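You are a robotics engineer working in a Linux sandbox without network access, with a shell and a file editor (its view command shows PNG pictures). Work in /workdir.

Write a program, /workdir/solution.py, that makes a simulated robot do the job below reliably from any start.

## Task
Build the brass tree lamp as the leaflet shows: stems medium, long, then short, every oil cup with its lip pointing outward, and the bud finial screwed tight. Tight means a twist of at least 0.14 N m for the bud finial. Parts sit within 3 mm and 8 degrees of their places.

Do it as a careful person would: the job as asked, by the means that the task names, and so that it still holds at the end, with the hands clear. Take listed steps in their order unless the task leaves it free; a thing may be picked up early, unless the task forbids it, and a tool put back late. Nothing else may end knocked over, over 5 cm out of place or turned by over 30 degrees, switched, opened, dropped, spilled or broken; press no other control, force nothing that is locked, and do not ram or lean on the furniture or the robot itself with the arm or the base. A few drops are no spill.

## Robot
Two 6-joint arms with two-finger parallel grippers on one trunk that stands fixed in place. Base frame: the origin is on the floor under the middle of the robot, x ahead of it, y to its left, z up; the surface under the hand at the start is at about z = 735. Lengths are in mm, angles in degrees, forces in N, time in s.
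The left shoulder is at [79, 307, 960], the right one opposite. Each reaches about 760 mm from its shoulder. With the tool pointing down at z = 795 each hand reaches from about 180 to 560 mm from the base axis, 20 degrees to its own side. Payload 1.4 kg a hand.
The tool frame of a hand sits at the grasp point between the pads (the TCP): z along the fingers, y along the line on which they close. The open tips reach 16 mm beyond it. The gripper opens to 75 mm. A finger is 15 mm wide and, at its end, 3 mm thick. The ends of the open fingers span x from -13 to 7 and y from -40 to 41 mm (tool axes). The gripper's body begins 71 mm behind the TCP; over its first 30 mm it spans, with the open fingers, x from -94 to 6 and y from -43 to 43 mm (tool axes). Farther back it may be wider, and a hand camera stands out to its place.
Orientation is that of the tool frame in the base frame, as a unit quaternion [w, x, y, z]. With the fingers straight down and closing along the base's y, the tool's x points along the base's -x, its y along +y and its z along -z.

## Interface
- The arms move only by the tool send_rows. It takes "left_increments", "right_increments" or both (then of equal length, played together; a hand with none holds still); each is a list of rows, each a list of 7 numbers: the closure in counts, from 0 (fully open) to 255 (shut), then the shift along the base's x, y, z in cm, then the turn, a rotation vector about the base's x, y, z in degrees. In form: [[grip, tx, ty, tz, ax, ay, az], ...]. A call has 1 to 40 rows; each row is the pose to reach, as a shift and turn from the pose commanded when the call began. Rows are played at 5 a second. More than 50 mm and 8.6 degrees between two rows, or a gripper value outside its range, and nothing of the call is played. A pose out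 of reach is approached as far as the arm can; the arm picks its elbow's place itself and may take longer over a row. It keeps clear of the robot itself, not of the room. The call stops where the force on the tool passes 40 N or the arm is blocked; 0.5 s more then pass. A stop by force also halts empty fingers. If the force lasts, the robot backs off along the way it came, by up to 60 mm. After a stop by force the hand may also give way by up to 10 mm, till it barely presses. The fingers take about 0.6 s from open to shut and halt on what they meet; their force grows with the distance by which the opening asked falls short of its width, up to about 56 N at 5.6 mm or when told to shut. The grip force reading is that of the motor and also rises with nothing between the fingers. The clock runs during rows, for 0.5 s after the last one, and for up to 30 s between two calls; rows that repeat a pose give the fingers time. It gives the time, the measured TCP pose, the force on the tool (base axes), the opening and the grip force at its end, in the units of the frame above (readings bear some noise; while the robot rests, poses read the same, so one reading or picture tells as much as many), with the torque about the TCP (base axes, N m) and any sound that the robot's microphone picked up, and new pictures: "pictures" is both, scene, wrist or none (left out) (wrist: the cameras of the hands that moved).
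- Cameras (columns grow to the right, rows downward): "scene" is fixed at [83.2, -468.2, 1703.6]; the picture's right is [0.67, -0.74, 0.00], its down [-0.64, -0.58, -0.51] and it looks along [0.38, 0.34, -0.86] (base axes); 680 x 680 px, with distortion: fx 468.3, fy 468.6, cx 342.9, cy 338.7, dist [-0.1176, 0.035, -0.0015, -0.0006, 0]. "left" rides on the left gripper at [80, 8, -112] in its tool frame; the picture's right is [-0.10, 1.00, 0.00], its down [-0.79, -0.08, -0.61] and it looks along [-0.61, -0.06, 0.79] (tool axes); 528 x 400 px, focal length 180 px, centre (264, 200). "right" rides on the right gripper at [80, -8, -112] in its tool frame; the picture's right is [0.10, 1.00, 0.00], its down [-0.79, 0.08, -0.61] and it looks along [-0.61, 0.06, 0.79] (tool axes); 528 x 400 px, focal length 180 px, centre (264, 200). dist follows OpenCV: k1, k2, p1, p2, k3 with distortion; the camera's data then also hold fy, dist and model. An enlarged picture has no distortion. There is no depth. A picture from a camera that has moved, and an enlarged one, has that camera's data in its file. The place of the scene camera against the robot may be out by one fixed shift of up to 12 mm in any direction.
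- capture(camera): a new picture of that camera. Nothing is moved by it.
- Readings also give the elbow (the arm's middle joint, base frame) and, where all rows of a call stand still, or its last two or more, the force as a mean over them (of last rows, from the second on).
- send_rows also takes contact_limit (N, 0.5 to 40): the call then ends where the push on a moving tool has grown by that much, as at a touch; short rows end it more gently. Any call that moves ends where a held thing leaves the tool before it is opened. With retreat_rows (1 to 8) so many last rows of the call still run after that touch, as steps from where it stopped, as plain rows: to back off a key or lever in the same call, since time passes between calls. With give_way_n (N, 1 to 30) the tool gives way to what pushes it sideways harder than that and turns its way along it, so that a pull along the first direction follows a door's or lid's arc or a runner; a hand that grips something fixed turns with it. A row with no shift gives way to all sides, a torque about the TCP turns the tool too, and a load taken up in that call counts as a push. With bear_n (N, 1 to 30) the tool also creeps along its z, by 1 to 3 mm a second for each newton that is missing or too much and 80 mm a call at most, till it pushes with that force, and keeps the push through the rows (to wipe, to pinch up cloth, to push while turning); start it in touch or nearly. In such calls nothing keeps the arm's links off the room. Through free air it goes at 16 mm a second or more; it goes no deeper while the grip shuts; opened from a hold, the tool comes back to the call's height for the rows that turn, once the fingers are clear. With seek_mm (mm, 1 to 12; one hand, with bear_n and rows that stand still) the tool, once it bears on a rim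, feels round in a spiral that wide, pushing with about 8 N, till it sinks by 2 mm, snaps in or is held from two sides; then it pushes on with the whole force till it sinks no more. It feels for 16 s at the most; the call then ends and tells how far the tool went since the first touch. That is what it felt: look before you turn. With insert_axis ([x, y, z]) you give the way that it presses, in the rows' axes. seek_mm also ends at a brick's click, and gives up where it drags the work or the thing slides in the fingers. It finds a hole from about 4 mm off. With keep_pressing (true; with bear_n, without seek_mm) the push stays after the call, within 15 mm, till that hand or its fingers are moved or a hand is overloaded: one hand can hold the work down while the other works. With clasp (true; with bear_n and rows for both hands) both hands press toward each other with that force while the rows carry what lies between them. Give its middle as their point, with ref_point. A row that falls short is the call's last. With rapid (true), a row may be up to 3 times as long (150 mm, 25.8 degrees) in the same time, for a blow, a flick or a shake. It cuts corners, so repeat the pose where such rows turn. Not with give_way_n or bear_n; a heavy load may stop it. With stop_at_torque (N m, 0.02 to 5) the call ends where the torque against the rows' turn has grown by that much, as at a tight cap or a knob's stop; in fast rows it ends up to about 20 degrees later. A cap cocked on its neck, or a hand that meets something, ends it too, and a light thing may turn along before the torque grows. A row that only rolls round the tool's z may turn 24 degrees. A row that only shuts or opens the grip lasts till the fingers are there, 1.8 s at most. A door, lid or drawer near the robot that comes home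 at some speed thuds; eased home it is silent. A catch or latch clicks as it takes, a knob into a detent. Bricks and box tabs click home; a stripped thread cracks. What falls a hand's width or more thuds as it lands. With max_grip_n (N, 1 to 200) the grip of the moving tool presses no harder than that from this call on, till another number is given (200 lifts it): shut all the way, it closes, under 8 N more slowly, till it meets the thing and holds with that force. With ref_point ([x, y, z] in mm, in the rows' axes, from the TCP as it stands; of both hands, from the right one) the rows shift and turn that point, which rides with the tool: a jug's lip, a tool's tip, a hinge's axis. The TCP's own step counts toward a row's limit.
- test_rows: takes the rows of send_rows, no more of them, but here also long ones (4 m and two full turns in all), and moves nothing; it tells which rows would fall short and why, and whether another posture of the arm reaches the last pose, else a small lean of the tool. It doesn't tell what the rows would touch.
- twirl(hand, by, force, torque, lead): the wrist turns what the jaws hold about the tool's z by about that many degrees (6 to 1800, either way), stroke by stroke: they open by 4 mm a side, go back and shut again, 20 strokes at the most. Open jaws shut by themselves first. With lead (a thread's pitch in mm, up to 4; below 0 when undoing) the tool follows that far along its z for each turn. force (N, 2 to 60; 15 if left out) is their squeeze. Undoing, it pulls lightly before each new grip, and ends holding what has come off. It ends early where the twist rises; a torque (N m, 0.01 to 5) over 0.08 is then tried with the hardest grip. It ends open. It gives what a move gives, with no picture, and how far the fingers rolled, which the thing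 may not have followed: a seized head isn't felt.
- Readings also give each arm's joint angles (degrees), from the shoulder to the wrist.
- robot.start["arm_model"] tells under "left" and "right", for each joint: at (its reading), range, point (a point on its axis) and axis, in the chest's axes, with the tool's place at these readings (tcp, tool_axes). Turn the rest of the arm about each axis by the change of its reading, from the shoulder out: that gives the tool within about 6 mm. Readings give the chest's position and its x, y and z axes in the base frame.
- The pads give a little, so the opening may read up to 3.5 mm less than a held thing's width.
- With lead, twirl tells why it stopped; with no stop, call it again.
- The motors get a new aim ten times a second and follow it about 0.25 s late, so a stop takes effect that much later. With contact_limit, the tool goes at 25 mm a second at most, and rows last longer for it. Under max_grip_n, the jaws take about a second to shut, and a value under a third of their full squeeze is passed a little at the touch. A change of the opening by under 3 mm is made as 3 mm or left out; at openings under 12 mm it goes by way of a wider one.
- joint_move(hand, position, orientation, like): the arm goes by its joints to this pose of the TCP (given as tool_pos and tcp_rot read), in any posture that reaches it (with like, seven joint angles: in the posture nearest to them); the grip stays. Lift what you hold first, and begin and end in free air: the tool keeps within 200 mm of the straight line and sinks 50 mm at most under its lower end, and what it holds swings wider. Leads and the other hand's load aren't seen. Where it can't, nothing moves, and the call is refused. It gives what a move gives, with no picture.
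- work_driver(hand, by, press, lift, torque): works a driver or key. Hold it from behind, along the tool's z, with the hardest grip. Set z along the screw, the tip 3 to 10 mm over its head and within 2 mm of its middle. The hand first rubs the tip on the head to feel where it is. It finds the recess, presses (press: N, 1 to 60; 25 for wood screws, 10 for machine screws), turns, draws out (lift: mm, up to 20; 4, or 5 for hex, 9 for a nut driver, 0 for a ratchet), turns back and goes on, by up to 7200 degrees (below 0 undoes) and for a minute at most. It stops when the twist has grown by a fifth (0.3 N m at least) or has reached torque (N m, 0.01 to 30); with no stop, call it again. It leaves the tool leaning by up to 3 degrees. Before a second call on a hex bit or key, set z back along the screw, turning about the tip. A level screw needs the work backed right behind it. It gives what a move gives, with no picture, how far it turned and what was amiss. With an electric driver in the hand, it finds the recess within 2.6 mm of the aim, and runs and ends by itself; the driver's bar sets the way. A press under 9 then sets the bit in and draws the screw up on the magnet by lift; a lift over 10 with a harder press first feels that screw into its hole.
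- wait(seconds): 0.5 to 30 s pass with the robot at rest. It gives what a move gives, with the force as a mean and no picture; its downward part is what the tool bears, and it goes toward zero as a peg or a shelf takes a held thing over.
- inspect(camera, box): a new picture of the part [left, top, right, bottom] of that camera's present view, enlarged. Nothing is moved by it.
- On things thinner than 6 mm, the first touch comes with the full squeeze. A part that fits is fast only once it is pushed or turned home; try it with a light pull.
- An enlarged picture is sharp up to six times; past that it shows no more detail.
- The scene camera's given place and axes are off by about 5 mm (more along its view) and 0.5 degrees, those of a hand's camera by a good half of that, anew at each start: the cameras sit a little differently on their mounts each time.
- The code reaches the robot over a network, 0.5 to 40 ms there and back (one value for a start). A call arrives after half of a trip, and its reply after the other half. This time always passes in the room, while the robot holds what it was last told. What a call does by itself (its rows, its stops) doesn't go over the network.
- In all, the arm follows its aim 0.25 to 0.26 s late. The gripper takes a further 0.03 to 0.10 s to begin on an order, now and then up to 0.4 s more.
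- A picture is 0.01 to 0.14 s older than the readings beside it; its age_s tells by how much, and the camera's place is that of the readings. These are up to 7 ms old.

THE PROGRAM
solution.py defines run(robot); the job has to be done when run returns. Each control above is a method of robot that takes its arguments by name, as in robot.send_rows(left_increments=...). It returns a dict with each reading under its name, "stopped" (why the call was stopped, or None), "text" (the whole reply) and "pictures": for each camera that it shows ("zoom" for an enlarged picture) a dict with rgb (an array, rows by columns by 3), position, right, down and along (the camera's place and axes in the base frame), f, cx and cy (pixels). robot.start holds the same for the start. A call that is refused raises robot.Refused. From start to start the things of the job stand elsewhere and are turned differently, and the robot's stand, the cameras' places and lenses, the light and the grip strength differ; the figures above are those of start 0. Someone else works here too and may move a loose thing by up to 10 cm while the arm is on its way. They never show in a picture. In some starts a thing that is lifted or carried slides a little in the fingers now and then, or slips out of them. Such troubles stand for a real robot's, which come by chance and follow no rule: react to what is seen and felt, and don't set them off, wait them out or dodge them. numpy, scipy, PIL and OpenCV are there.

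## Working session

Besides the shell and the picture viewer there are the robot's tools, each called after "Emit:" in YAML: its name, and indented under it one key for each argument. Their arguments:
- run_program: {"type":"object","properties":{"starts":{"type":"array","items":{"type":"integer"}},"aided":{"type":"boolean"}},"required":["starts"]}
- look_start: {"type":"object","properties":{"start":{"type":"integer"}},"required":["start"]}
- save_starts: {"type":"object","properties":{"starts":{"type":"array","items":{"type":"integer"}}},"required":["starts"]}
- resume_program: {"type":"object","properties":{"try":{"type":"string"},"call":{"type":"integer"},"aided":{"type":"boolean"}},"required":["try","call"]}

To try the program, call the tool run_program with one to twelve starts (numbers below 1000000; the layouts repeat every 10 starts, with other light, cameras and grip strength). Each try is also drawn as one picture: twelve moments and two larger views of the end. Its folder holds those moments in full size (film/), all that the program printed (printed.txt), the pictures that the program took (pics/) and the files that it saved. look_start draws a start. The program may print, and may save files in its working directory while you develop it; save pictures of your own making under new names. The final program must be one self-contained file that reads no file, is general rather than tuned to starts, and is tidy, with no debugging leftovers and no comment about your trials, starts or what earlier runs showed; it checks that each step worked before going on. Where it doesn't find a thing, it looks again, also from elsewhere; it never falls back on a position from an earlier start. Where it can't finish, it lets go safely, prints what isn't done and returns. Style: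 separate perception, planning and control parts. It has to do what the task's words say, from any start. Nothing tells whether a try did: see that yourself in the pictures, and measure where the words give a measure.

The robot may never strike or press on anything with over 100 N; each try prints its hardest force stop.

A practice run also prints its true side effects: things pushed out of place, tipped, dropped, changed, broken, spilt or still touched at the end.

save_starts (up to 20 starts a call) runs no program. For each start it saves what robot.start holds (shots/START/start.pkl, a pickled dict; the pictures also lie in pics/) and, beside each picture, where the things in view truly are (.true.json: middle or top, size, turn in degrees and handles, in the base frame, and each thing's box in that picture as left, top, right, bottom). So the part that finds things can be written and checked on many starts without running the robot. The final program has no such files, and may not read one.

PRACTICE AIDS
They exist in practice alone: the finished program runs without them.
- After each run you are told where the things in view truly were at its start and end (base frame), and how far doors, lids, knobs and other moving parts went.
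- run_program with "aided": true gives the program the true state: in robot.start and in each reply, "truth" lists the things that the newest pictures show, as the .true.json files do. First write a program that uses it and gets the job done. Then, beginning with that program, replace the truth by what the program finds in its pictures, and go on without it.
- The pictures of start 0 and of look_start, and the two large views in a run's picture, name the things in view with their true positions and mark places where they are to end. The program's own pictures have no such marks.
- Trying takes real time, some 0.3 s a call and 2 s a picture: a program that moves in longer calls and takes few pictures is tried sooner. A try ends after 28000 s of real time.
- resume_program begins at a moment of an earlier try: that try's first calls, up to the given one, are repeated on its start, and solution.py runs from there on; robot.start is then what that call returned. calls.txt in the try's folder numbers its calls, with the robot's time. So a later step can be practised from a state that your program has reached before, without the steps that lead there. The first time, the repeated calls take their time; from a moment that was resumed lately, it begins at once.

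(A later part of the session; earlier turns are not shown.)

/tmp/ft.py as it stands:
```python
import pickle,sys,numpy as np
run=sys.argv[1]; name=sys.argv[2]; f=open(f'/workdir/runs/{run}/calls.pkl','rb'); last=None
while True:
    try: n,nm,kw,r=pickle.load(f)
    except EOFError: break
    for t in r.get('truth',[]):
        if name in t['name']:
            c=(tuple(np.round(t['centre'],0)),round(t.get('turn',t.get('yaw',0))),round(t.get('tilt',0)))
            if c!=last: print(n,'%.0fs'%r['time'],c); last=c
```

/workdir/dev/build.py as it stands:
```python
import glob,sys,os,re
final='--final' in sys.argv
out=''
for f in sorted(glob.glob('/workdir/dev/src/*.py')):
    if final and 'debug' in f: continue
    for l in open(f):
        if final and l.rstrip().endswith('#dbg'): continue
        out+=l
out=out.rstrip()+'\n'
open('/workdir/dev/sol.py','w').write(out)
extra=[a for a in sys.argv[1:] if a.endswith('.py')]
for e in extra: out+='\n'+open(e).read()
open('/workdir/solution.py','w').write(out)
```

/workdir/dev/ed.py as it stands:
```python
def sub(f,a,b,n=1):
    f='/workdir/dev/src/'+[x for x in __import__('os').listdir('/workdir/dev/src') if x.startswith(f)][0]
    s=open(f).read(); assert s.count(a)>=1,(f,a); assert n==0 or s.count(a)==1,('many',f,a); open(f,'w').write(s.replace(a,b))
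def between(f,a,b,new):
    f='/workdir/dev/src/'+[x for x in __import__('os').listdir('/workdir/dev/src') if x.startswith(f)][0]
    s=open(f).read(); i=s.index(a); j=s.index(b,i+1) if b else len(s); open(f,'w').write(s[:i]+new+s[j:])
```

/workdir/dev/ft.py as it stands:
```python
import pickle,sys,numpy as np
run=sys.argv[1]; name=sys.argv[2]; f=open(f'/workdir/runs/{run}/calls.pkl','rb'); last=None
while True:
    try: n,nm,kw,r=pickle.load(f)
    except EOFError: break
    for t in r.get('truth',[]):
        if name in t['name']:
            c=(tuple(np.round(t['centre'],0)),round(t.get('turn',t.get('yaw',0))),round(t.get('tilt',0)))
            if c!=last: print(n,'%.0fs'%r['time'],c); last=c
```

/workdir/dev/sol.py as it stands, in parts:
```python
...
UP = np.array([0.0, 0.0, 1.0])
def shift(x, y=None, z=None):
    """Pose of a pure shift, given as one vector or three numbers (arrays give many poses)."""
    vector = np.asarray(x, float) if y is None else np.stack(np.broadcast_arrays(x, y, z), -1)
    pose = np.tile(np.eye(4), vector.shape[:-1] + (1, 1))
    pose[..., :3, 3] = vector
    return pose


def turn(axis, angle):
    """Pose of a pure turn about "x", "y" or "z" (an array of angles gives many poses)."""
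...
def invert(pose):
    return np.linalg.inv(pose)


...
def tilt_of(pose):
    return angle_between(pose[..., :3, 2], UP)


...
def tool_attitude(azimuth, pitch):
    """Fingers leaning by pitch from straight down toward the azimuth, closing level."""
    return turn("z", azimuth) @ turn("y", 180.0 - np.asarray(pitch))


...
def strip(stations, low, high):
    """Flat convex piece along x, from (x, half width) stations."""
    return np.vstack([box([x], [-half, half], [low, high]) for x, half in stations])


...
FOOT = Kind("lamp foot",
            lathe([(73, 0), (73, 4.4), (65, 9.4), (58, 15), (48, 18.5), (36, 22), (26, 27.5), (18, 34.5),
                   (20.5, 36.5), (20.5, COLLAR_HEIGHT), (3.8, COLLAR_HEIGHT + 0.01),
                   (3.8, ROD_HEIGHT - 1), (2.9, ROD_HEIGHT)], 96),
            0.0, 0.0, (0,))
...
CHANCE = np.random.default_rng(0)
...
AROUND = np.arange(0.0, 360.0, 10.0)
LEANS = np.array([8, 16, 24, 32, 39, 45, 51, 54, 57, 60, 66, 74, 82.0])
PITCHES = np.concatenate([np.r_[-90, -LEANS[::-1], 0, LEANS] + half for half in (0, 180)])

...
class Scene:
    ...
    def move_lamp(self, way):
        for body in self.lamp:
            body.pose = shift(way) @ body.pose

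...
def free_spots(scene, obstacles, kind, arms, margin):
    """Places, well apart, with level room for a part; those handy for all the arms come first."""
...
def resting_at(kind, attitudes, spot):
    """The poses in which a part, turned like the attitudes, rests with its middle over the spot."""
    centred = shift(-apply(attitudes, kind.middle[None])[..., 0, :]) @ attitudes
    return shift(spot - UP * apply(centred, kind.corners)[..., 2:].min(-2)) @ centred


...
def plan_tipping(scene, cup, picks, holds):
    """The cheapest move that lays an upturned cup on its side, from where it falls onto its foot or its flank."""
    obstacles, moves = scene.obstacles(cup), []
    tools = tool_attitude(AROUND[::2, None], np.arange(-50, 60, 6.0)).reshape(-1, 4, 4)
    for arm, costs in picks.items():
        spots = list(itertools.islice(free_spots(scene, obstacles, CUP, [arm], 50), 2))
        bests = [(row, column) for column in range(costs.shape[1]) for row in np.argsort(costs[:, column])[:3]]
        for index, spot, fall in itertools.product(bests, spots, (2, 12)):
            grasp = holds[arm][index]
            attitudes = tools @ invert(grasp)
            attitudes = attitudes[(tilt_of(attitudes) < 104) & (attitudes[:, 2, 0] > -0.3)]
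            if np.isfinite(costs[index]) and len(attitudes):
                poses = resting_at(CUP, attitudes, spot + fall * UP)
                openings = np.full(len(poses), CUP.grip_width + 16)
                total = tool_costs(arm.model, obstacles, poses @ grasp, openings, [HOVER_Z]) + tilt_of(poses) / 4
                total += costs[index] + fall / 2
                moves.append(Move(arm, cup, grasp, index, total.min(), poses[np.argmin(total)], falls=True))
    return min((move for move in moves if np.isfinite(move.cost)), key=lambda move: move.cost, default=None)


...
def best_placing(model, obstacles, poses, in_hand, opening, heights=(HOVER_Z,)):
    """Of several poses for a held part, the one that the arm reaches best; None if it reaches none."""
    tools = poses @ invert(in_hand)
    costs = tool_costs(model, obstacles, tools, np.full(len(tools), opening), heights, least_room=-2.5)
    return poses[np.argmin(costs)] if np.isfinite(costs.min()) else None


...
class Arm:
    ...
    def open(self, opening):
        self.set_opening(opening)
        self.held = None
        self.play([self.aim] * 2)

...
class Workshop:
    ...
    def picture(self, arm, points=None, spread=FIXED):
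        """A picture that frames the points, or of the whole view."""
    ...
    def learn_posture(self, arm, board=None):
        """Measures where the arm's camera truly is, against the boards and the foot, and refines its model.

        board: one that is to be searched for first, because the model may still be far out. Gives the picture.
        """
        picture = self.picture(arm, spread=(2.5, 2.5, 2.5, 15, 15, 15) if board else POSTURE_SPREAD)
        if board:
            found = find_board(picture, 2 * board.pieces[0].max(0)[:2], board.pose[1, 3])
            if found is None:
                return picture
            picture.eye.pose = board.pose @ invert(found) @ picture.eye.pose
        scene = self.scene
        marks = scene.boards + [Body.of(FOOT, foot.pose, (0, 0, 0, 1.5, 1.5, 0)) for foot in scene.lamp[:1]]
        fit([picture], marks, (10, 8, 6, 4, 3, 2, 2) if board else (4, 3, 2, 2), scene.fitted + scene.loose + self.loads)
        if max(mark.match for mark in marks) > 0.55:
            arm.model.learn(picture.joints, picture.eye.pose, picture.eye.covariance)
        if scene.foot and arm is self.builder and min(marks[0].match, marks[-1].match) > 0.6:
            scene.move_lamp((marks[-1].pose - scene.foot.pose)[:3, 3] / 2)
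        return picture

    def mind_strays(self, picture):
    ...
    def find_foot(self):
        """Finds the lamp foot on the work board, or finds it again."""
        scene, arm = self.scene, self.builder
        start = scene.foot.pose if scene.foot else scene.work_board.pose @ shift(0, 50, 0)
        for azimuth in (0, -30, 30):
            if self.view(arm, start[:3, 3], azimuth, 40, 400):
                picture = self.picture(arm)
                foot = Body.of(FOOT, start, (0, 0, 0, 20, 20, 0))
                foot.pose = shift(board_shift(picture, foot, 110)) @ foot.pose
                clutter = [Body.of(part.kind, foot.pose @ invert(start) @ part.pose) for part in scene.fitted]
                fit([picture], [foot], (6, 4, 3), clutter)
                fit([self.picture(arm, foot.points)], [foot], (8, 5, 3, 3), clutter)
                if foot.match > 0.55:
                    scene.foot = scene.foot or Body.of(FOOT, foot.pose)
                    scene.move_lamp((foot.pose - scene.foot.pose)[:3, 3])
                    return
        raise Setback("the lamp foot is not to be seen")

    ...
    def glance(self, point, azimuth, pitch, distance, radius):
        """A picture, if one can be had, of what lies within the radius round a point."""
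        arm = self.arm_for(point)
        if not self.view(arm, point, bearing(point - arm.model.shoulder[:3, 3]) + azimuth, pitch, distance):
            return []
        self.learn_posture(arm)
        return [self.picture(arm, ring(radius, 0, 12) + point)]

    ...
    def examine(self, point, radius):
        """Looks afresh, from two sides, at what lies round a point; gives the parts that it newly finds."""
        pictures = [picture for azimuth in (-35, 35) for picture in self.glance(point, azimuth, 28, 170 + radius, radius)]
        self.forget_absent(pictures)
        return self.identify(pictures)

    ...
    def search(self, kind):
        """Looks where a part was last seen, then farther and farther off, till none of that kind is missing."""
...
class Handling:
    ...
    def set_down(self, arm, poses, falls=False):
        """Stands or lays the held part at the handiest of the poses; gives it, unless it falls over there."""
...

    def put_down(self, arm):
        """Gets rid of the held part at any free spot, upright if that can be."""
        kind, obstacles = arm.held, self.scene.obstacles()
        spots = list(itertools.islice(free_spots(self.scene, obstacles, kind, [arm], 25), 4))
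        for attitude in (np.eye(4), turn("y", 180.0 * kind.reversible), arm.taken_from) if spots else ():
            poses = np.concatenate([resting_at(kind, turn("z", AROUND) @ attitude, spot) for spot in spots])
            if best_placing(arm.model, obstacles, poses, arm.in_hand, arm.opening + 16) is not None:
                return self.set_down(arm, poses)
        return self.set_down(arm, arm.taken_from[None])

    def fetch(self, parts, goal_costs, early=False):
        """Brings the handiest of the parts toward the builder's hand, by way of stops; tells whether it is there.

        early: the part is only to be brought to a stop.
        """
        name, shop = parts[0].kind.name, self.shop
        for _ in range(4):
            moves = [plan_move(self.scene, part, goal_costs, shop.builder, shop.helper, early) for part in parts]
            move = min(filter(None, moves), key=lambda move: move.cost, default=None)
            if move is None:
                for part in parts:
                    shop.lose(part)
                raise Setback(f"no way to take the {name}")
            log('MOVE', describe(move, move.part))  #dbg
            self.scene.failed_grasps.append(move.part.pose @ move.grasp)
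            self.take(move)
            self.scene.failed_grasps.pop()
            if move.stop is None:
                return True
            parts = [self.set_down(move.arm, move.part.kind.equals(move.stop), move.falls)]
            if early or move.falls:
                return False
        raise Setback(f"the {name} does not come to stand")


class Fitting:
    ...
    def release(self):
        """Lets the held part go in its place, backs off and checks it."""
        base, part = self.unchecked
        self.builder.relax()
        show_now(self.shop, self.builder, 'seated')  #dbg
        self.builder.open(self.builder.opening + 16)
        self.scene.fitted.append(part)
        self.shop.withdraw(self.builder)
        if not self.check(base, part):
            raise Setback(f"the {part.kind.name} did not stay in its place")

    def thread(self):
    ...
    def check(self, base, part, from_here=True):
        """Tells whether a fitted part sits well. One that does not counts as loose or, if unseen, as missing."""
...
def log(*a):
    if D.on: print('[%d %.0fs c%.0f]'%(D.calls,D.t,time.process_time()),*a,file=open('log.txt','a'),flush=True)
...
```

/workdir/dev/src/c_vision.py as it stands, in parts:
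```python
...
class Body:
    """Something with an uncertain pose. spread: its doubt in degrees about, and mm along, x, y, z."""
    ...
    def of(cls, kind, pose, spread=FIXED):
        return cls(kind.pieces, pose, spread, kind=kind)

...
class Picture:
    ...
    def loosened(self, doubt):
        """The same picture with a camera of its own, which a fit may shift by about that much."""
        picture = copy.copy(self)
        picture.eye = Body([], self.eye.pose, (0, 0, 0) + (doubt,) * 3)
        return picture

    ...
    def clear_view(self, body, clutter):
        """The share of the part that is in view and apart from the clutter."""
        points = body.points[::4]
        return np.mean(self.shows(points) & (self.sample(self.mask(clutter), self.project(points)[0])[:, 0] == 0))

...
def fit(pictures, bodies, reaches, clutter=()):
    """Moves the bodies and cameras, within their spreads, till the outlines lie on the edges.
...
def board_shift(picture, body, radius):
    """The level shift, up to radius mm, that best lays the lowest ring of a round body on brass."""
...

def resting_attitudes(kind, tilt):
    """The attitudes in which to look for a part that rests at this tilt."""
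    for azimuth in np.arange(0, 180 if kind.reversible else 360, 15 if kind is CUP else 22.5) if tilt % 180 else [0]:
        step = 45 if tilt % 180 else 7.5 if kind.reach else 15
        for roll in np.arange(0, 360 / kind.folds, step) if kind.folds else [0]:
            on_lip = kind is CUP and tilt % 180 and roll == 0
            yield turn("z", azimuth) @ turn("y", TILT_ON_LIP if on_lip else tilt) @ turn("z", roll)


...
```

```bash
cd /workdir; sed -n 43,134p runs/020_start53/log.txt | cut -c1-175; ls runs/020_start53/dbg | sed -n 30,120p | tr '\n' ' '
```

```text
[65 88s c63] ==== CKPT fitting the medium stem
[66 120s c63] MOVE medium stem(614,-316 t0) r c41 a=24 wp=24 az=-40 -> (400,-113 t0)
[68 123s c63]   fit learn_posture [0.96 0.   0.07] [-0.42  0.3  -0.22 -2.48  2.36 -1.44]
[69 123s c63] look medium stem 0.90 [-0.04  0.02  0.    3.09  1.07 -0.4 ]
[71 125s c63] look medium stem 0.81 [-0.09  0.03  0.   -1.39 -0.38 -1.63]
[74 130s c63] gripped medium stem width 37.0 of 37.2 [-0.04  0.06  0.05 -0.53 -1.72 -1.04]
[76 132s c63] in hand medium stem 0.83 [ 0.38  1.09 -0.17  0.33 -0.18  0.46] width 37.0
[78 135s c63]   fit learn_posture [0.91 0.89 0.27] [-0.4  -0.46 -0.06 -2.05 -3.23 -2.93]
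[81 138s c63] in hand medium stem 0.81 [-0.09 -0.12  0.04  0.07 -0.03  0.02] width 37.0
[85 143s c64] down F [-2.2 -0.9  2.8] M [ 0.02  0.   -0.01] lag [ 0.14 -0.35  0.24 -0.5   0.1  -0.5 ]
[89 146s c64] look medium stem 0.92 [-0.12 -0.12  0.   -4.72 -3.8  -1.54]
[89 146s c64] MOVE medium stem(395,-117 t0) l c19 a=32 wp=32 az=-45 -> (388,115 t0)
[92 152s c64]   fit learn_posture [0.92 0.89 0.68] [-0.06 -0.35 -0.34  3.42  5.6  -3.08]
[93 152s c64] look medium stem 0.95 [-0.08 -0.1   0.    1.26 -7.34 -0.68]
[95 154s c64] look medium stem 0.91 [ 0.11 -0.14  0.   -0.73 -1.1  -1.64]
[98 159s c64] gripped medium stem width 36.2 of 37.2 [ 0.02 -0.01 -0.19  0.29 -0.42  0.98]
[100 161s c64] in hand medium stem 0.87 [-0.04  0.08  0.03 -0.71 -0.26  1.28] width 36.2
[102 164s c64]   fit learn_posture [0.86 0.88 0.78] [ 0.04  0.13  0.43 -1.3  -1.88  1.23]
[105 166s c65] in hand medium stem 0.95 [ 0.63 -1.05 -0.39  0.39 -0.01 -0.37] width 36.2
[109 170s c65] down F [ 0.6 -0.1  0.1] M [-0.01 -0.03 -0.01] lag [ 0.13  0.08  0.02 -0.2   1.   -0.2 ]
[113 174s c65] look medium stem 0.89 [ 0.04 -0.16  0.   -5.91  2.19 -1.45]
[113 174s c65] MOVE medium stem(382,117 t0) r c11 a=57 wp=57 az=55 -> goal
[116 182s c65]   fit learn_posture [0.   0.83 0.  ] [-0.07 -0.33  0.06  0.05 -0.93  1.73]
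[117 182s c65] look medium stem 0.85 [ 0.   -0.02 -0.    1.86  9.08 -2.3 ]
[119 185s c65] look medium stem 0.68 [-0.06  0.22 -0.   -0.65 -0.13 -0.14]
[122 190s c65] gripped medium stem width 37.0 of 37.2 [-0.1  -0.12  0.05  0.05 -0.04 -1.22]
[124 192s c66] in hand medium stem 0.68 [ 0.16  0.4  -0.25  1.07 -0.08 -0.6 ] width 37.0
[126 196s c66] in hand medium stem 0.82 [ 0.02  0.01 -0.04 -0.07 -0.14  0.14] width 37.0
[130 202s c66] sight 0.87 0.67 [ 0.17 -1.46  0.33 -1.16  0.17  1.43]
[130 202s c66] line up [ -0.23   1.14   0.    -1.87   2.79 -10.87] base [ 0.18 -0.   -0.06 -0.9   3.59 -4.14]
[133 204s c66] sight 0.84 0.63 [-0.06  0.57 -0.15 -0.1  -0.06  0.09]
[133 204s c66] line up [ 0.47 -0.14 -0.   -1.23  0.78  3.37] base [ 0.65  0.06  0.09 -1.81  7.35  0.58]
[136 205s c67] sight 0.84 0.64 [ 0.41 -0.4   0.29 -0.24  0.    0.25]
[136 205s c67] line up [ 0.4   0.27  0.   -1.    0.94  2.45] base [ 0.54  0.05 -0.02 -1.5   7.22  0.65]
[139 207s c67] sight 0.82 0.64 [-0.32  0.25 -0.42  0.15 -0.01 -0.1 ]
[139 207s c67] line up [ 0.62  0.06 -0.   -0.89  0.51  3.37] base [ 0.55  0.09  0.02 -1.92  7.65  1.54]
[141 210s c67] inserted 14.1 of 22.2
[141 210s c67] entered F [-2.9  0.2  1.3] M [0.01 0.08 0.05] lag [-0.46 -0.18  0.18 -0.14  0.51 -1.2 ]
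[145 212s c67] sight 0.81 0.63 [ 0.97  6.77 -0.59  0.7  -0.35 -1.52]
[145 212s c67] line up [-0.34 -6.92 -0.    1.69  2.67 -2.41] base [ 0.02 -0.09  0.12 -0.82  7.23 -2.19]
[148 213s c68] sight 0.87 0.44 [-0.52  1.13  0.16  1.31  0.13 -2.08]
[148 213s c68] line up [ -0.47  -1.76   0.     3.47 -10.68   9.75] base [-0.03 -0.06 -0.01 -1.28 -2.88  6.27]
[151 215s c68] sight 0.91 0.63 [ 0.33 -0.63 -0.16 -0.65 -0.1   0.84]
[151 215s c68] line up [ 0.67  0.23  0.    0.84 -2.11 -4.53] base [ 0.45  0.09 -0.03 -1.22  1.44 -3.07]
[154 216s c68] sight 0.91 0.45 [-0.31  0.37 -0.13  0.2   0.03 -0.27]
[154 216s c68] line up [-0.04 -0.27  0.   -0.19  1.09  9.56] base [-0.1  -0.06  0.05 -1.75  1.28  9.46]
[156 220s c68] inserted 17.3 of 19.4
[156 220s c68] entered F [ 0.7 -0.5 -0.5] M [0.01 0.09 0.03] lag [-0.31  1.96 -0.02 -3.61  0.65 -9.1 ]
[161 228s c68] seated F [1.1 0.3 1.7] M [-0.02  0.07 -0.04] lag [ 0.    0.16  0.    0.2  -0.1  -2.4 ]
[166 231s c69] CHECK medium stem 0.13 0.61 [ 1.13  0.41 -0.22 -8.53  2.52  1.43] base [-0.08 -0.11  0.64  1.13  2.82  1.55]
[168 233s c69] CHECK medium stem 0.10 0.41 [0.62 0.8  0.07 1.52 1.39 1.59] base [ 0.51  0.01  0.07 -0.9   3.95 -7.95]
[170 236s c69] CHECK medium stem 0.21 0.29 [ 1.26  2.98 -0.05 -1.84 -3.46  1.39] base [ 0.17 -0.04  0.11 -3.71  8.88 -4.59]
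[173 247s c70] CHECK medium stem 0.09 0.44 [ 1.58  0.45 -0.66  3.05 -1.17  0.47] base [-0.53  0.41  0.09 -1.11  5.3   0.37]
[173 247s c70] SETBACK the medium stem did not stay in its place 
[173 247s c70] ==== CKPT fitting the medium stem
[175 252s c70]   fit learn_posture [0.96 0.   0.17] [ 0.14  0.05  0.07  0.38 -0.31  1.31]
[178 255s c70]   fit learn_posture [0.96 0.87 0.08] [-0.28 -0.19 -0.15 -2.48  2.54  1.25]
[179 255s c71]   found medium stem [ 565.03 -383.65  768.79] tilt 0 yaw 0 match 0.76
[181 262s c73]   fit learn_posture [0.97 0.   0.  ] [ 0.46  0.2  -0.01 -3.95 -1.28  0.17]
[184 267s c73]   fit learn_posture [0.88 0.88 0.16] [ 0.13  0.34 -0.15 -0.43  6.53 -2.64]
[185 267s c74]   found medium stem [ 568.13 -384.23  768.34] tilt 0 yaw 0 match 0.95
[185 267s c74] MOVE medium stem(568,-384 t0) r c30 a=54 wp=54 az=30 -> goal
[187 270s c74]   fit learn_posture [0.81 0.59 0.19] [-0.04 -0.07 -0.26 -0.21  4.93  0.91]
[188 270s c74] look medium stem 0.89 [ 0.11 -0.15  0.   -2.6   1.12 -1.66]
[188 270s c74] STRAY [ 480.2  -129.03  755.  ] area 863 cut 9.7 scale 0.85
[190 271s c74] look medium stem 0.79 [-0.1   0.14 -0.   -1.05  0.48 -0.45]
[193 276s c74] gripped medium stem width 36.2 of 37.2 [ 0.25 -0.14  0.32  1.84 -1.06 -0.74]
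[195 278s c74] in hand medium stem 0.85 [-0.07 -0.14  0.09 -0.67 -0.01 -0.54] width 36.2
[197 281s c75] in hand medium stem 0.82 [-0.04  0.65  0.06  0.3   0.07 -0.05] width 36.2
[201 287s c75] sight 0.83 0.61 [-0.58 -0.65 -0.43 -1.33  0.    1.75]
[201 287s c75] line up [ -0.24   0.23  -0.    -5.73   1.46 -10.53] base [-0.11 -0.22 -0.01 -2.83  0.8  -6.1 ]
[204 290s c75] sight 0.83 0.52 [ 0.03  0.01  0.08  0.59  0.06 -0.83]
[204 290s c75] line up [ 0.37  0.09  0.   -0.7   1.52  4.22] base [-0.03 -0.2  -0.01 -4.1   3.07 -2.74]
[207 291s c76] sight 0.83 0.51 [-0.36  0.05 -0.39 -0.27 -0.07  0.48]
[207 291s c76] line up [ 0.44  0.19  0.   -0.7   1.18  4.14] base [-0.01 -0.26 -0.01 -3.2   3.85 -1.06]
[210 292s c76] sight 0.85 0.59 [ 0.43 -0.19  0.2  -0.55 -0.06  0.61]
[210 292s c76] line up [ 0.14  0.56  0.   -0.68  0.49 -5.53] base [-0.02 -0.18 -0.01 -2.56  2.81 -5.82]
[212 296s c76] inserted 10.5 of 25.7
[212 296s c76] entered F [-1.8  0.5  4.7] M [0.04 0.11 0.04] lag [-0.29 -2.45  0.45  6.42 -0.04  8.73]
[216 298s c76] sight 0.84 0.59 [ 0.46  5.88  0.56  1.32  0.1  -2.36]
[216 298s c76] line up [-0.85 -5.82  0.    1.39  0.14 -0.87] base [-0.04 -0.26  0.   -2.57  3.27 -5.19]
[219 299s c77] sight 0.79 0.51 [ 0.49  0.24  0.08 -0.71  0.01  1.06]
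[219 299s c77] line up [ 0.3  -0.77  0.    0.78 -3.42  4.08] base [ 0.01 -0.28 -0.02 -1.95  0.26 -2.29]
[222 301s c77] sight 0.82 0.49 [ 0.68  0.38  0.26  0.41 -0.   -0.52]
[222 301s c77] line up [-0.03 -0.61  0.    0.81 -4.62  5.23] base [-0.03 -0.19  0.   -2.79 -3.66  0.44]
[225 302s c77] sight 0.86 0.48 [-0.82 -0.1  -0.15 -0.05  0.1  -0.06]
[225 302s c77] line up [ 0.03 -0.06  0.   -0.15 -3.31 -0.39] base [ 0.05 -0.26 -0.02 -2.77 -4.32 -1.02]
[228 304s c78] sight 0.87 0.49 [ 0.56 -0.09 -0.03  0.29 -0.16 -0.48]
[228 304s c78] line up [ 0.18 -0.09  0.    0.22  2.91  1.19] base [-0.06 -0.32  0.01 -2.7  -0.28 -0.14]
[231 305s c78] sight 0.83 0.49 [-0.37 -0.23 -0.13 -0.29  0.03  0.34]
[231 305s c78] line up [ 0.09  0.23  0.    0.13 -2.66 -0.32] base [ 0.02 -0.26 -0.01 -2.71 -3.95 -1.32]
[232 307s c78] SETBACK the medium stem does not line up 
030_65_find.jpg 031_65_find.jpg 032_65_find.jpg 033_65_find.jpg 034_65_find.jpg 035_65_find.jpg 036_65_find.jpg 037_68_learn_posture.jpg 038_69_sees.jpg 039_71_sees.jpg 040_76_look_in_hand.jpg 041_78_learn_posture.jpg 042_81_look_in_hand.jpg 043_86_down.jpg 044_89_sees.jpg 045_92_learn_posture.jpg 046_93_sees.jpg 047_95_sees.jpg 048_100_look_in_hand.jpg 049_102_learn_posture.jpg 050_105_look_in_hand.jpg 051_110_down.jpg 052_113_sees.jpg 053_116_learn_posture.jpg 054_117_sees.jpg 055_119_sees.jpg 056_119_sees.jpg 057_119_sees.jpg 058_119_sees.jpg 059_119_sees.jpg 060_119_sees.jpg 061_124_look_in_hand.jpg 062_124_look_in_hand.jpg 063_124_look_in_hand.jpg 064_124_look_in_hand.jpg 065_124_look_in_hand.jpg 066_124_look_in_hand.jpg 067_126_look_in_hand.jpg 068_130_sight.jpg 069_130_sight.jpg 070_133_sight.jpg 071_133_sight.jpg 072_136_sight.jpg 073_136_sight.jpg 074_139_sight.jpg 075_139_sight.jpg 076_142_entered.jpg 077_145_sight.jpg 078_145_sight.jpg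 079_148_sight.jpg 080_148_sight.jpg 081_151_sight.jpg 082_151_sight.jpg 083_154_sight.jpg 084_154_sight.jpg 085_157_entered.jpg 086_162_seated.jpg 087_166_sight.jpg 088_166_sight.jpg 089_168_sight.jpg 090_170_sight.jpg 091_173_sight.jpg 092_175_learn_posture.jpg 093_178_learn_posture.jpg 094_179_find.jpg 095_179_find.jpg 096_181_learn_posture.jpg 097_184_learn_posture.jpg 098_185_find.jpg 099_185_find.jpg 100_187_learn_posture.jpg 101_188_sees.jpg 102_190_sees.jpg 103_195_look_in_hand.jpg 104_197_look_in_hand.jpg 105_201_sight.jpg 106_201_sight.jpg 107_204_sight.jpg 108_204_sight.jpg 109_207_sight.jpg 110_207_sight.jpg 111_210_sight.jpg 112_210_sight.jpg 113_213_entered.jpg 114_216_sight.jpg 115_216_sight.jpg 116_219_sight.jpg 117_219_sight.jpg 118_222_sight.jpg 119_222_sight.jpg 120_225_sight.jpg 
```

```bash
cd /workdir; cat > dev/rs.py <<'EOF'
import re,glob,sys,numpy as np
for f in sorted(glob.glob('/workdir/runs/0[12][0789]_*/log.txt')):
    step='';out={}
    if f.split('/')[3][:3] not in('018','019','020'): continue
    for l in open(f):
        if 'CKPT' in l: step=l.split('CKPT ')[1].strip()
        m=re.search(r'\] sight (\S+) (\S+)',l)
        if m: out.setdefault(step,[]).append(float(m[2]))
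    print(f.split('/')[3][4:],' | '.join('%s %.2f %.2f'%(k.split()[-2][:5]+k.split()[0][0],min(v),np.median(v)) for k,v in out.items()))
EOF
python3 dev/rs.py; grep -h "learn_posture" runs/020_start5[0156]/log.txt | awk '{print $7,$8}' | tr -d '[]' | awk '{printf "%s ",$2}' | fold -w 200 | head -8
```

```text
start30 mediuf 0.93 0.94 | four-f 0.97 0.97 | four-s 0.91 0.95 | longf 0.94 0.94 | threef 0.93 0.93 | threes 0.88 0.92 | shortf 0.91 0.92 | budf 0.90 0.92
start31 mediuf 0.94 0.97 | four-f 0.93 0.94 | four-s 0.86 0.94 | longf 0.96 0.96 | threef 0.92 0.92 | threes 0.84 0.89 | shortf 0.86 0.87 | budf 0.87 0.89
start33 mediuf 0.96 0.96 | four-f 0.96 0.96 | four-s 0.77 0.88 | longf 0.95 0.96 | threef 0.90 0.91 | threes 0.70 0.83 | shortf 0.82 0.82 | budf 0.82 0.82
start34 mediuf 0.84 0.94 | four-f 0.97 0.97 | four-s 0.83 0.94 | longf 0.94 0.94 | threef 0.87 0.89 | threes 0.84 0.87 | shortf 0.79 0.79 | budf 0.91 0.92
start36 mediuf 0.88 0.92 | four-f 0.95 0.96 | four-s 0.41 0.50 | longf 0.94 0.95 | threef 0.96 0.96 | threes 0.84 0.93 | shortf 0.82 0.84 | budf 0.83 0.85
start38 mediuf 0.93 0.93 | four-f 0.97 0.97 | four-s 0.89 0.95 | longf 0.94 0.94 | threef 0.95 0.96 | threes 0.81 0.92 | shortf 0.86 0.91 | budf 0.91 0.92
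start42 mediuf 0.93 0.95 | four-f 0.97 0.97 | four-s 0.89 0.93 | longf 0.95 0.96 | threef 0.91 0.93 | threes 0.84 0.92 | shortf 0.83 0.83 | budf 0.90 0.90
start43 mediuf 0.95 0.95 | four-f 0.97 0.98 | four-s 0.85 0.91 | longf 0.94 0.95 | threef 0.90 0.91 | threes 0.85 0.87 | shortf 0.81 0.83 | budf 0.80 0.84
start45 
start47 mediuf 0.93 0.95 | four-f 0.97 0.97 | four-s 0.85 0.95 | longf 0.96 0.96 | threef 0.86 0.86 | threes 0.89 0.93 | shortf 0.91 0.92 | budf 0.90 0.90
start48 mediuf 0.87 0.91 | four-f 0.92 0.94 | four-s 0.89 0.94 | longf 0.96 0.96 | threef 0.95 0.95 | threes 0.85 0.89 | shortf 0.91 0.92 | budf 0.89 0.91
start49 mediuf 0.86 0.95 | four-f 0.98 0.98 | four-s 0.91 0.93 | longf 0.95 0.95 | threef 0.92 0.95 | threes 0.82 0.89 | shortf 0.90 0.91 | budf 0.92 0.92
start50 mediuf 0.86 0.87 | four-f 0.98 0.98 | four-s 0.89 0.93 | longf 0.96 0.96 | threef 0.95 0.95 | threes 0.88 0.92 | shortf 0.85 0.86 | budf 0.88 0.91
start51 mediuf 0.95 0.97 | four-f 0.97 0.97 | four-s 0.87 0.94 | longf 0.95 0.96 | threef 0.91 0.92 | threes 0.86 0.91 | shortf 0.68 0.69 | budf 0.93 0.93
start53 mediuf 0.44 0.55
start55 mediuf 0.96 0.96 | four-f 0.93 0.94 | four-s 0.85 0.92 | longf 0.91 0.91 | threef 0.92 0.92 | threes 0.87 0.90 | shortf 0.70 0.73 | budf 0.89 0.90
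start56 mediuf 0.92 0.92 | four-f 0.97 0.97 | four-s 0.86 0.95 | longf 0.94 0.94 | threef 0.95 0.95 | threes 0.88 0.92 | shortf 0.82 0.87 | budf 0.90 0.91
start59 mediuf 0.91 0.93 | four-f 0.98 0.98 | four-s 0.86 0.90 | longf 0.96 0.96 | threef 0.94 0.96 | threes 0.89 0.91
-0.74   -0.39 -0.56 -0.28 0.78 0. 0.74 0.54 0. 0.82 0. 0.84 0.95 0.96 0.96 0.92 0.94 0. 0.93 0.93 0. 0. 0. 0. 0. 0.92 0.89 0.92 0.94 0.88 0. 0.84 0. 0.94 0.86 0.93 0. 0. 0. 0.82 0. 0. 0. 0. 0. 0.9 0. 
0. 0. 0.91 0.93 0. 0.86 0. 0.8 0.68 0.55 0.84 0. 0. 0.86 0. 0. 0. 0.91 -0.38  -0.21 -0.39 -0.2 0.83 0. 0.76 0.82 0.75 0. 0.8 0. 0.86 0.91 0.86 0. 0.92 0.96 0.91 0.94 0.93 0. 0.93 0. 0.94 0.95 0.81 0.8
9 0. 0.84 0. 0.88 0. 0. 0.84 0.92 0.91 0.95 0.93 0.69 0.93 0.87 0. 0.87 0.86 0. 0.93 0.86 0. 0.88 0. 0. 0.9 0. 0. 0.83 0.52    -0.04 -0.41 0.74 0. 0.75 0.8 0.54 0. 0.83 0. 0.68 0.96 0.91 0. 0.92 0.95 
0.93 0. 0. 0.95 0.89 0.82 0.36 0. 0. 0.95 0.85 0.93 0.9 0.89 0. 0.65 0.75 0.88 0.89 0. 0. 0.8 0.92 0.88 0. 0. 0.75 0.91 0. 0.81 0.71 0.79 0. 0. 0.91 0. 0. 0.86 0. 0. 0.93 0.93 0.92   -0.25   0.02 0.77
 0. 0.74 0.7 0.69 0. 0.9 0. 0.76 0.96 0.97 0.96 0.93 0.94 0.88 0.92 0.9 0.95 0.93 0.89 0. 0.92 0.9 0.91 0.9 0.93 0.9 0. 0. 0.84 0. 0.84 0.71 0.87 0.8 0. 0.84 0. 0.83 0. 0. 0.67 0. 0. 0.93 0.88 0. 0.8 
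0. 0. 0.05 0.83 0.9 0.69 0.7 0.87 0.82 0. 0.67 0.87 0.88 0.89 0.9 0.93 0.92 0. 0. 
```

```bash
cd /workdir/dev; cat > e53.py <<'EOF'
from ed import *
sub('d_','''PITCHES = ''','''LEVEL_GRIPS = tool_attitude(AROUND[::2, None], np.arange(-50, 60, 6.0)).reshape(-1, 4, 4)
PITCHES = ''')
sub('d_','''    tools = tool_attitude(AROUND[::2, None], np.arange(-50, 60, 6.0)).reshape(-1, 4, 4)
    for arm, costs''','''    for arm, costs''')
sub('d_','attitudes = tools @ invert(grasp)','attitudes = LEVEL_GRIPS @ invert(grasp)')
between('g_','    def put_down','    def fetch','''    def put_down(self, arm):
        """Gets rid of the held part at any free spot: upright, or as it lay before, or else as little tilted as may be."""
        kind, obstacles, anyhow = arm.held, self.scene.obstacles(), LEVEL_GRIPS @ arm.in_hand
        spots = list(itertools.islice(free_spots(self.scene, obstacles, kind, [arm], 25), 4))
        steady = (np.eye(4), turn("y", 180.0 * kind.reversible), arm.taken_from)
        options = [(turn("z", AROUND) @ attitude, False) for attitude in steady]
        options += [(anyhow[tilt_of(anyhow) < most], True) for most in (10, 20, 40, 181)]
        for attitudes, falls in options:
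            if spots and len(attitudes):
                poses = np.concatenate([resting_at(kind, attitudes, spot + 2 * falls * UP) for spot in spots])
                if best_placing(arm.model, obstacles, poses, arm.in_hand, arm.opening + 16) is not None:
                    return self.set_down(arm, poses, falls)
        return self.set_down(arm, arm.taken_from[None])

''')
sub('g_','''        if not self.check(base, part):
            raise''','''        if not self.check(base, part):
            self.unchecked = base, part
            raise''')
sub('c_','''def resting_attitudes''','''def seek_foot(picture, pose, radius, parts):
    """The lamp foot, found within the radius of the pose, and the parts on it, moved along."""
    foot = Body.of(FOOT, pose, (0, 0, 0, 20, 20, 0))
    way = shift(board_shift(picture, foot, radius))
    foot.pose, parts = way @ pose, [Body.of(part.kind, way @ part.pose) for part in parts]
    fit([picture], [foot], (6, 4, 3), parts)
    return foot, parts


def resting_attitudes''')
sub('f_','''                picture = self.picture(arm)
                foot = Body.of(FOOT, start, (0, 0, 0, 20, 20, 0))
                foot.pose = shift(board_shift(picture, foot, 110)) @ foot.pose
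                clutter = [Body.of(part.kind, foot.pose @ invert(start) @ part.pose) for part in scene.fitted]
                fit([picture], [foot], (6, 4, 3), clutter)
''','''                foot, clutter = seek_foot(self.picture(arm), start, 110, scene.fitted)
''')
sub('f_','''        if scene.foot and arm is self.builder and min(marks[0].match, marks[-1].match) > 0.6:
            scene.move_lamp((marks[-1].pose - scene.foot.pose)[:3, 3] / 2)
        return picture
''','''        if scene.foot and arm is self.builder and marks[0].match > 0.6:
            self.follow_foot(picture, marks[-1])
        return picture

    def follow_foot(self, picture, seen):
        """The foot is loose: moves the lamp toward where the foot is seen, and looks round for it if it is not there."""
        scene, share = self.scene, 0.5
        if seen.match < 0.6 and picture.clear_view(scene.foot, scene.fitted + self.loads) > 0.5:
            seen, share = seek_foot(self.frozen(picture), scene.foot.pose, 110, scene.fitted)[0], 1.0
            log('FOOT sought %.2f' % seen.match, (seen.pose - scene.foot.pose)[:3, 3])  #dbg
        if seen.match > 0.5 + share / 5:
            scene.move_lamp((seen.pose - scene.foot.pose)[:3, 3] * share)
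'''.replace('self.frozen(picture)','picture.loosened(0.0)'))
sub('f_','''        pictures = [picture for azimuth in (-35, 35) for picture in self.glance(point, azimuth, 28, 170 + radius, radius)]
''','''        sides = CHANCE.uniform(-15, 15) + np.array([-35, 35])
        pictures = [picture for azimuth in sides for picture in self.glance(point, azimuth, 28, 170 + radius, radius)]
''')
EOF
python3 e53.py; cd ..; python3 dev/build.py; python3 dev/cy.py 020_start50 2>&1 | cut -c1-170 | tail -40; cat dev/cy.py | head -20
```

```text
== 020_start50
250 lo   47  lu +0 t0 (-0.1) in +0 t0 se -1 t0 ck -1 t0 (-0.6) m0.87 end +0
329 lo  -43  lu +0 t3 (+0.2) in +0 t4 se +0 t3 ck +0 t0 (-1.0) m0.86 end +0
383 lo  137  lu +0 t0 (-0.3) in -0 t0 se -0 t0 ck -0 t0 (-0.1) m0.89 end -0
443 lo -133  lu +1 t1 (+0.1) in +1 t1 se +1 t1 ck +1 t0 (+0.1) m0.82 end +1
588 up    0  lu +0 t0 (+0.3) in +1 t0 se +1 t0 ck +1 t0 (-0.6) m0.80 end +1
639 up  120  lu +0 t1 (+0.5) in +0 t1 se +0 t1 ck +0 t0 (-0.2) m0.79 end +0
719 up -120  lu +1 t0 (+0.5) in +1 t0 se +1 t0 ck +1 t0 (+0.7) m0.83 end +1
import sys; sys.path.insert(0,'/workdir/dev')
from tw import *
wrap=lambda a,p=360:(a+p/2)%p-p/2
def state(C,n):
    for k in range(n,n-6,-1):
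        if k in C: return C[k][2]['truth']
def rel(T,near=None):
    ax=[t for t in T if t['name'] in('medium lamp stem','lamp foot','four-armed crown')]
    if not ax: return []
    ax=np.array(ax[0]['centre'][:2]); out=[]
    for t in T:
        if t['name']=='brass oil cup' and t['centre'][2]>820:
            v=np.array(t['centre'][:2])-ax-5.7*np.array([np.cos(np.radians(t['yaw'])),np.sin(np.radians(t['yaw']))])
            up=t['centre'][2]>900; cr=[c for c in T if c['name']==('three-armed crown' if up else 'four-armed crown')]
            if not cr or np.hypot(*v)>110: continue
            arm0=cr[0]['yaw']+(90 if up else 45); b=np.degrees(np.arctan2(v[1],v[0])); per=120 if up else 90
            arm=b+wrap(arm0-b,per); out.append((up,int(round(wrap(arm))),wrap(t['yaw']-arm),t['tilt'],t['centre'][2],np.hypot(*v),t['centre']))
    return out
if __name__=='__main__':
  for run in sys.argv[1:]:
```

```bash
cd /workdir/dev; cat > e54.py <<'EOF'
from ed import *
between('f_','        scene, share = self.scene, 0.5','    def mind_strays','''        scene = self.scene
        if seen.match > 0.6:
            scene.move_lamp((seen.pose - scene.foot.pose)[:3, 3] / 2)
        elif picture.clear_view(scene.foot, scene.fitted + self.loads) > 0.5:
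            seen, _ = seek_foot(picture.loosened(0.0), scene.foot.pose, 110, scene.fitted)
            log('FOOT sought %.2f' % seen.match, (seen.pose - scene.foot.pose)[:3, 3])  #dbg
            if seen.match > 0.7:
                scene.move_lamp((seen.pose - scene.foot.pose)[:3, 3])

''')
EOF
python3 e54.py; cd ..; python3 dev/build.py; cat dev/when.py | head -20; python3 dev/when.py 020_start50 2>&1 | cut -c1-150 | tail -60
```

```text
"""when.py RUN...: calls in which a fitted cup or crown moved while not being handled"""
import sys; sys.path.insert(0,'dev')
from tw import *
for run in sys.argv[1:]:
    C=load(run); last={}; print('==',run)
    for n in sorted(C):
        for t in C[n][2].get('truth') or []:
            if t['name']=='brass oil cup' and t['centre'][2]>840 and t.get('tilt',0)<3:
                c=np.array(t['centre'],float); key=next((k for k in last if np.linalg.norm(np.array(k)-c)<14),None)
                if key and abs((t['yaw']-last[key][1]+180)%360-180)>=3 and n-last[key][2]>12: print(' ',last[key][0],'->',n,key,last[key][1],'->',t['yaw'],c)
                key=key or tuple(c); last[key]=(n,t['yaw'],last.get(key,(0,0,n))[2])
== 020_start50
  301 -> 548 (np.float64(438.0), np.float64(6.0), np.float64(846.0)) -10.0 -> 0.0 [438.  10. 843.]
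  421 -> 599 (np.float64(393.0), np.float64(149.0), np.float64(842.0)) -150.0 -> -109.0 [398. 147. 842.]
```

```bash
cd /workdir; python3 dev/ft.py 020_start50 "three-armed crown" | tail -22 | cut -c1-120; python3 dev/ft.py 020_start50 "four-armed crown" | tail -16| cut -c1-120;  python3 dev/ft.py 020_start50 "lamp foot" | tail -16| cut -c1-120; grep -n "CKPT [^s]\|CKPT se\|SETBACK\|crown back" runs/020_start50/log.txt | cut -c1-120
```

```text
517 687s ((np.float64(470.0), np.float64(-247.0), np.float64(1003.0)), 32, 1)
520 688s ((np.float64(470.0), np.float64(-246.0), np.float64(1003.0)), 32, 0)
523 690s ((np.float64(471.0), np.float64(-247.0), np.float64(1003.0)), 32, 0)
526 692s ((np.float64(469.0), np.float64(-248.0), np.float64(1002.0)), 31, 0)
527 694s ((np.float64(470.0), np.float64(-248.0), np.float64(978.0)), 31, 1)
529 695s ((np.float64(469.0), np.float64(-248.0), np.float64(947.0)), 31, 1)
530 697s ((np.float64(469.0), np.float64(-248.0), np.float64(933.0)), 31, 1)
531 698s ((np.float64(469.0), np.float64(-248.0), np.float64(931.0)), 31, 1)
532 699s ((np.float64(470.0), np.float64(-248.0), np.float64(931.0)), 31, 1)
534 700s ((np.float64(470.0), np.float64(-248.0), np.float64(927.0)), 31, 0)
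581 763s ((np.float64(470.0), np.float64(-248.0), np.float64(927.0)), 30, 0)
887 1285s ((np.float64(470.0), np.float64(-248.0), np.float64(927.0)), 29, 0)
892 1290s ((np.float64(470.0), np.float64(-248.0), np.float64(927.0)), 28, 0)
894 1291s ((np.float64(470.0), np.float64(-247.0), np.float64(927.0)), 28, 0)
896 1293s ((np.float64(470.0), np.float64(-247.0), np.float64(927.0)), 27, 0)
897 1294s ((np.float64(470.0), np.float64(-248.0), np.float64(927.0)), 27, 0)
901 1298s ((np.float64(469.0), np.float64(-248.0), np.float64(927.0)), 26, 0)
902 1299s ((np.float64(468.0), np.float64(-249.0), np.float64(927.0)), 24, 0)
915 1315s ((np.float64(468.0), np.float64(-249.0), np.float64(927.0)), 23, 0)
916 1316s ((np.float64(469.0), np.float64(-249.0), np.float64(927.0)), 23, 0)
921 1320s ((np.float64(468.0), np.float64(-249.0), np.float64(927.0)), 23, 0)
922 1321s ((np.float64(468.0), np.float64(-249.0), np.float64(927.0)), 22, 0)
193 268s ((np.float64(477.0), np.float64(-260.0), np.float64(850.0)), -179, 0)
195 270s ((np.float64(477.0), np.float64(-260.0), np.float64(843.0)), -179, 0)
245 337s ((np.float64(477.0), np.float64(-260.0), np.float64(843.0)), -178, 0)
378 504s ((np.float64(477.0), np.float64(-260.0), np.float64(843.0)), -178, 1)
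380 505s ((np.float64(477.0), np.float64(-260.0), np.float64(843.0)), -178, 0)
823 1112s ((np.float64(476.0), np.float64(-260.0), np.float64(843.0)), -178, 0)
827 1122s ((np.float64(477.0), np.float64(-260.0), np.float64(843.0)), -178, 0)
828 1126s ((np.float64(476.0), np.float64(-260.0), np.float64(843.0)), -178, 0)
833 1142s ((np.float64(477.0), np.float64(-260.0), np.float64(843.0)), -178, 0)
837 1151s ((np.float64(476.0), np.float64(-260.0), np.float64(843.0)), -178, 0)
891 1289s ((np.float64(476.0), np.float64(-260.0), np.float64(843.0)), -179, 0)
898 1295s ((np.float64(476.0), np.float64(-260.0), np.float64(843.0)), -180, 0)
901 1298s ((np.float64(475.0), np.float64(-261.0), np.float64(843.0)), 179, 0)
902 1299s ((np.float64(473.0), np.float64(-262.0), np.float64(843.0)), 178, 0)
913 1313s ((np.float64(473.0), np.float64(-262.0), np.float64(843.0)), 177, 0)
922 1321s ((np.float64(473.0), np.float64(-262.0), np.float64(843.0)), 176, 0)
1 2s ((np.float64(478.0), np.float64(-260.0), np.float64(863.0)), -90, 0)
494 654s ((np.float64(477.0), np.float64(-260.0), np.float64(864.0)), -90, 0)
496 656s ((np.float64(477.0), np.float64(-260.0), np.float64(863.0)), -90, 0)
895 1292s ((np.float64(477.0), np.float64(-260.0), np.float64(863.0)), -91, 0)
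896 1293s ((np.float64(476.0), np.float64(-260.0), np.float64(863.0)), -91, 0)
901 1298s ((np.float64(476.0), np.float64(-261.0), np.float64(863.0)), -92, 0)
902 1299s ((np.float64(474.0), np.float64(-262.0), np.float64(863.0)), -93, 0)
921 1320s ((np.float64(474.0), np.float64(-262.0), np.float64(863.0)), -94, 0)
1:[0 0s c1] ==== CKPT finding the parts
40:[61 71s c59] ==== CKPT fitting the medium stem
79:[142 196s c64] ==== CKPT fitting the four-armed crown
110:[198 271s c69] ==== CKPT setting a cup on the four-armed crown
134:[244 336s c77] crown back 0.0
137:[250 340s c77] ==== CKPT setting a cup on the four-armed crown
142:[255 348s c81] SETBACK the oil cup is not under the hand 
143:[255 348s c81] ==== CKPT setting a cup on the four-armed crown
179:[323 433s c95] crown back 0.0
182:[329 437s c95] ==== CKPT setting a cup on the four-armed crown
209:[377 502s c104] crown back 0.0
212:[383 506s c104] ==== CKPT setting a cup on the four-armed crown
240:[437 576s c112] crown back 0.0
243:[443 580s c112] ==== CKPT fitting the long stem
269:[499 657s c116] ==== CKPT fitting the three-armed crown
291:[537 702s c121] ==== CKPT setting a cup on the three-armed crown
315:[582 763s c128] crown back 0.0
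318:[588 767s c128] ==== CKPT setting a cup on the three-armed crown
342:[633 831s c135] crown back 0.0
345:[639 835s c136] ==== CKPT setting a cup on the three-armed crown
351:[648 855s c138] SETBACK the fingers did not close on the oil cup 
352:[648 855s c138] ==== CKPT setting a cup on the three-armed crown
386:[713 941s c157] crown back 0.0
389:[719 945s c158] ==== CKPT fitting the short stem
409:[757 987s c161] ==== CKPT fitting the bud finial
430:[795 1037s c164] ==== CKPT tightening the finial
```

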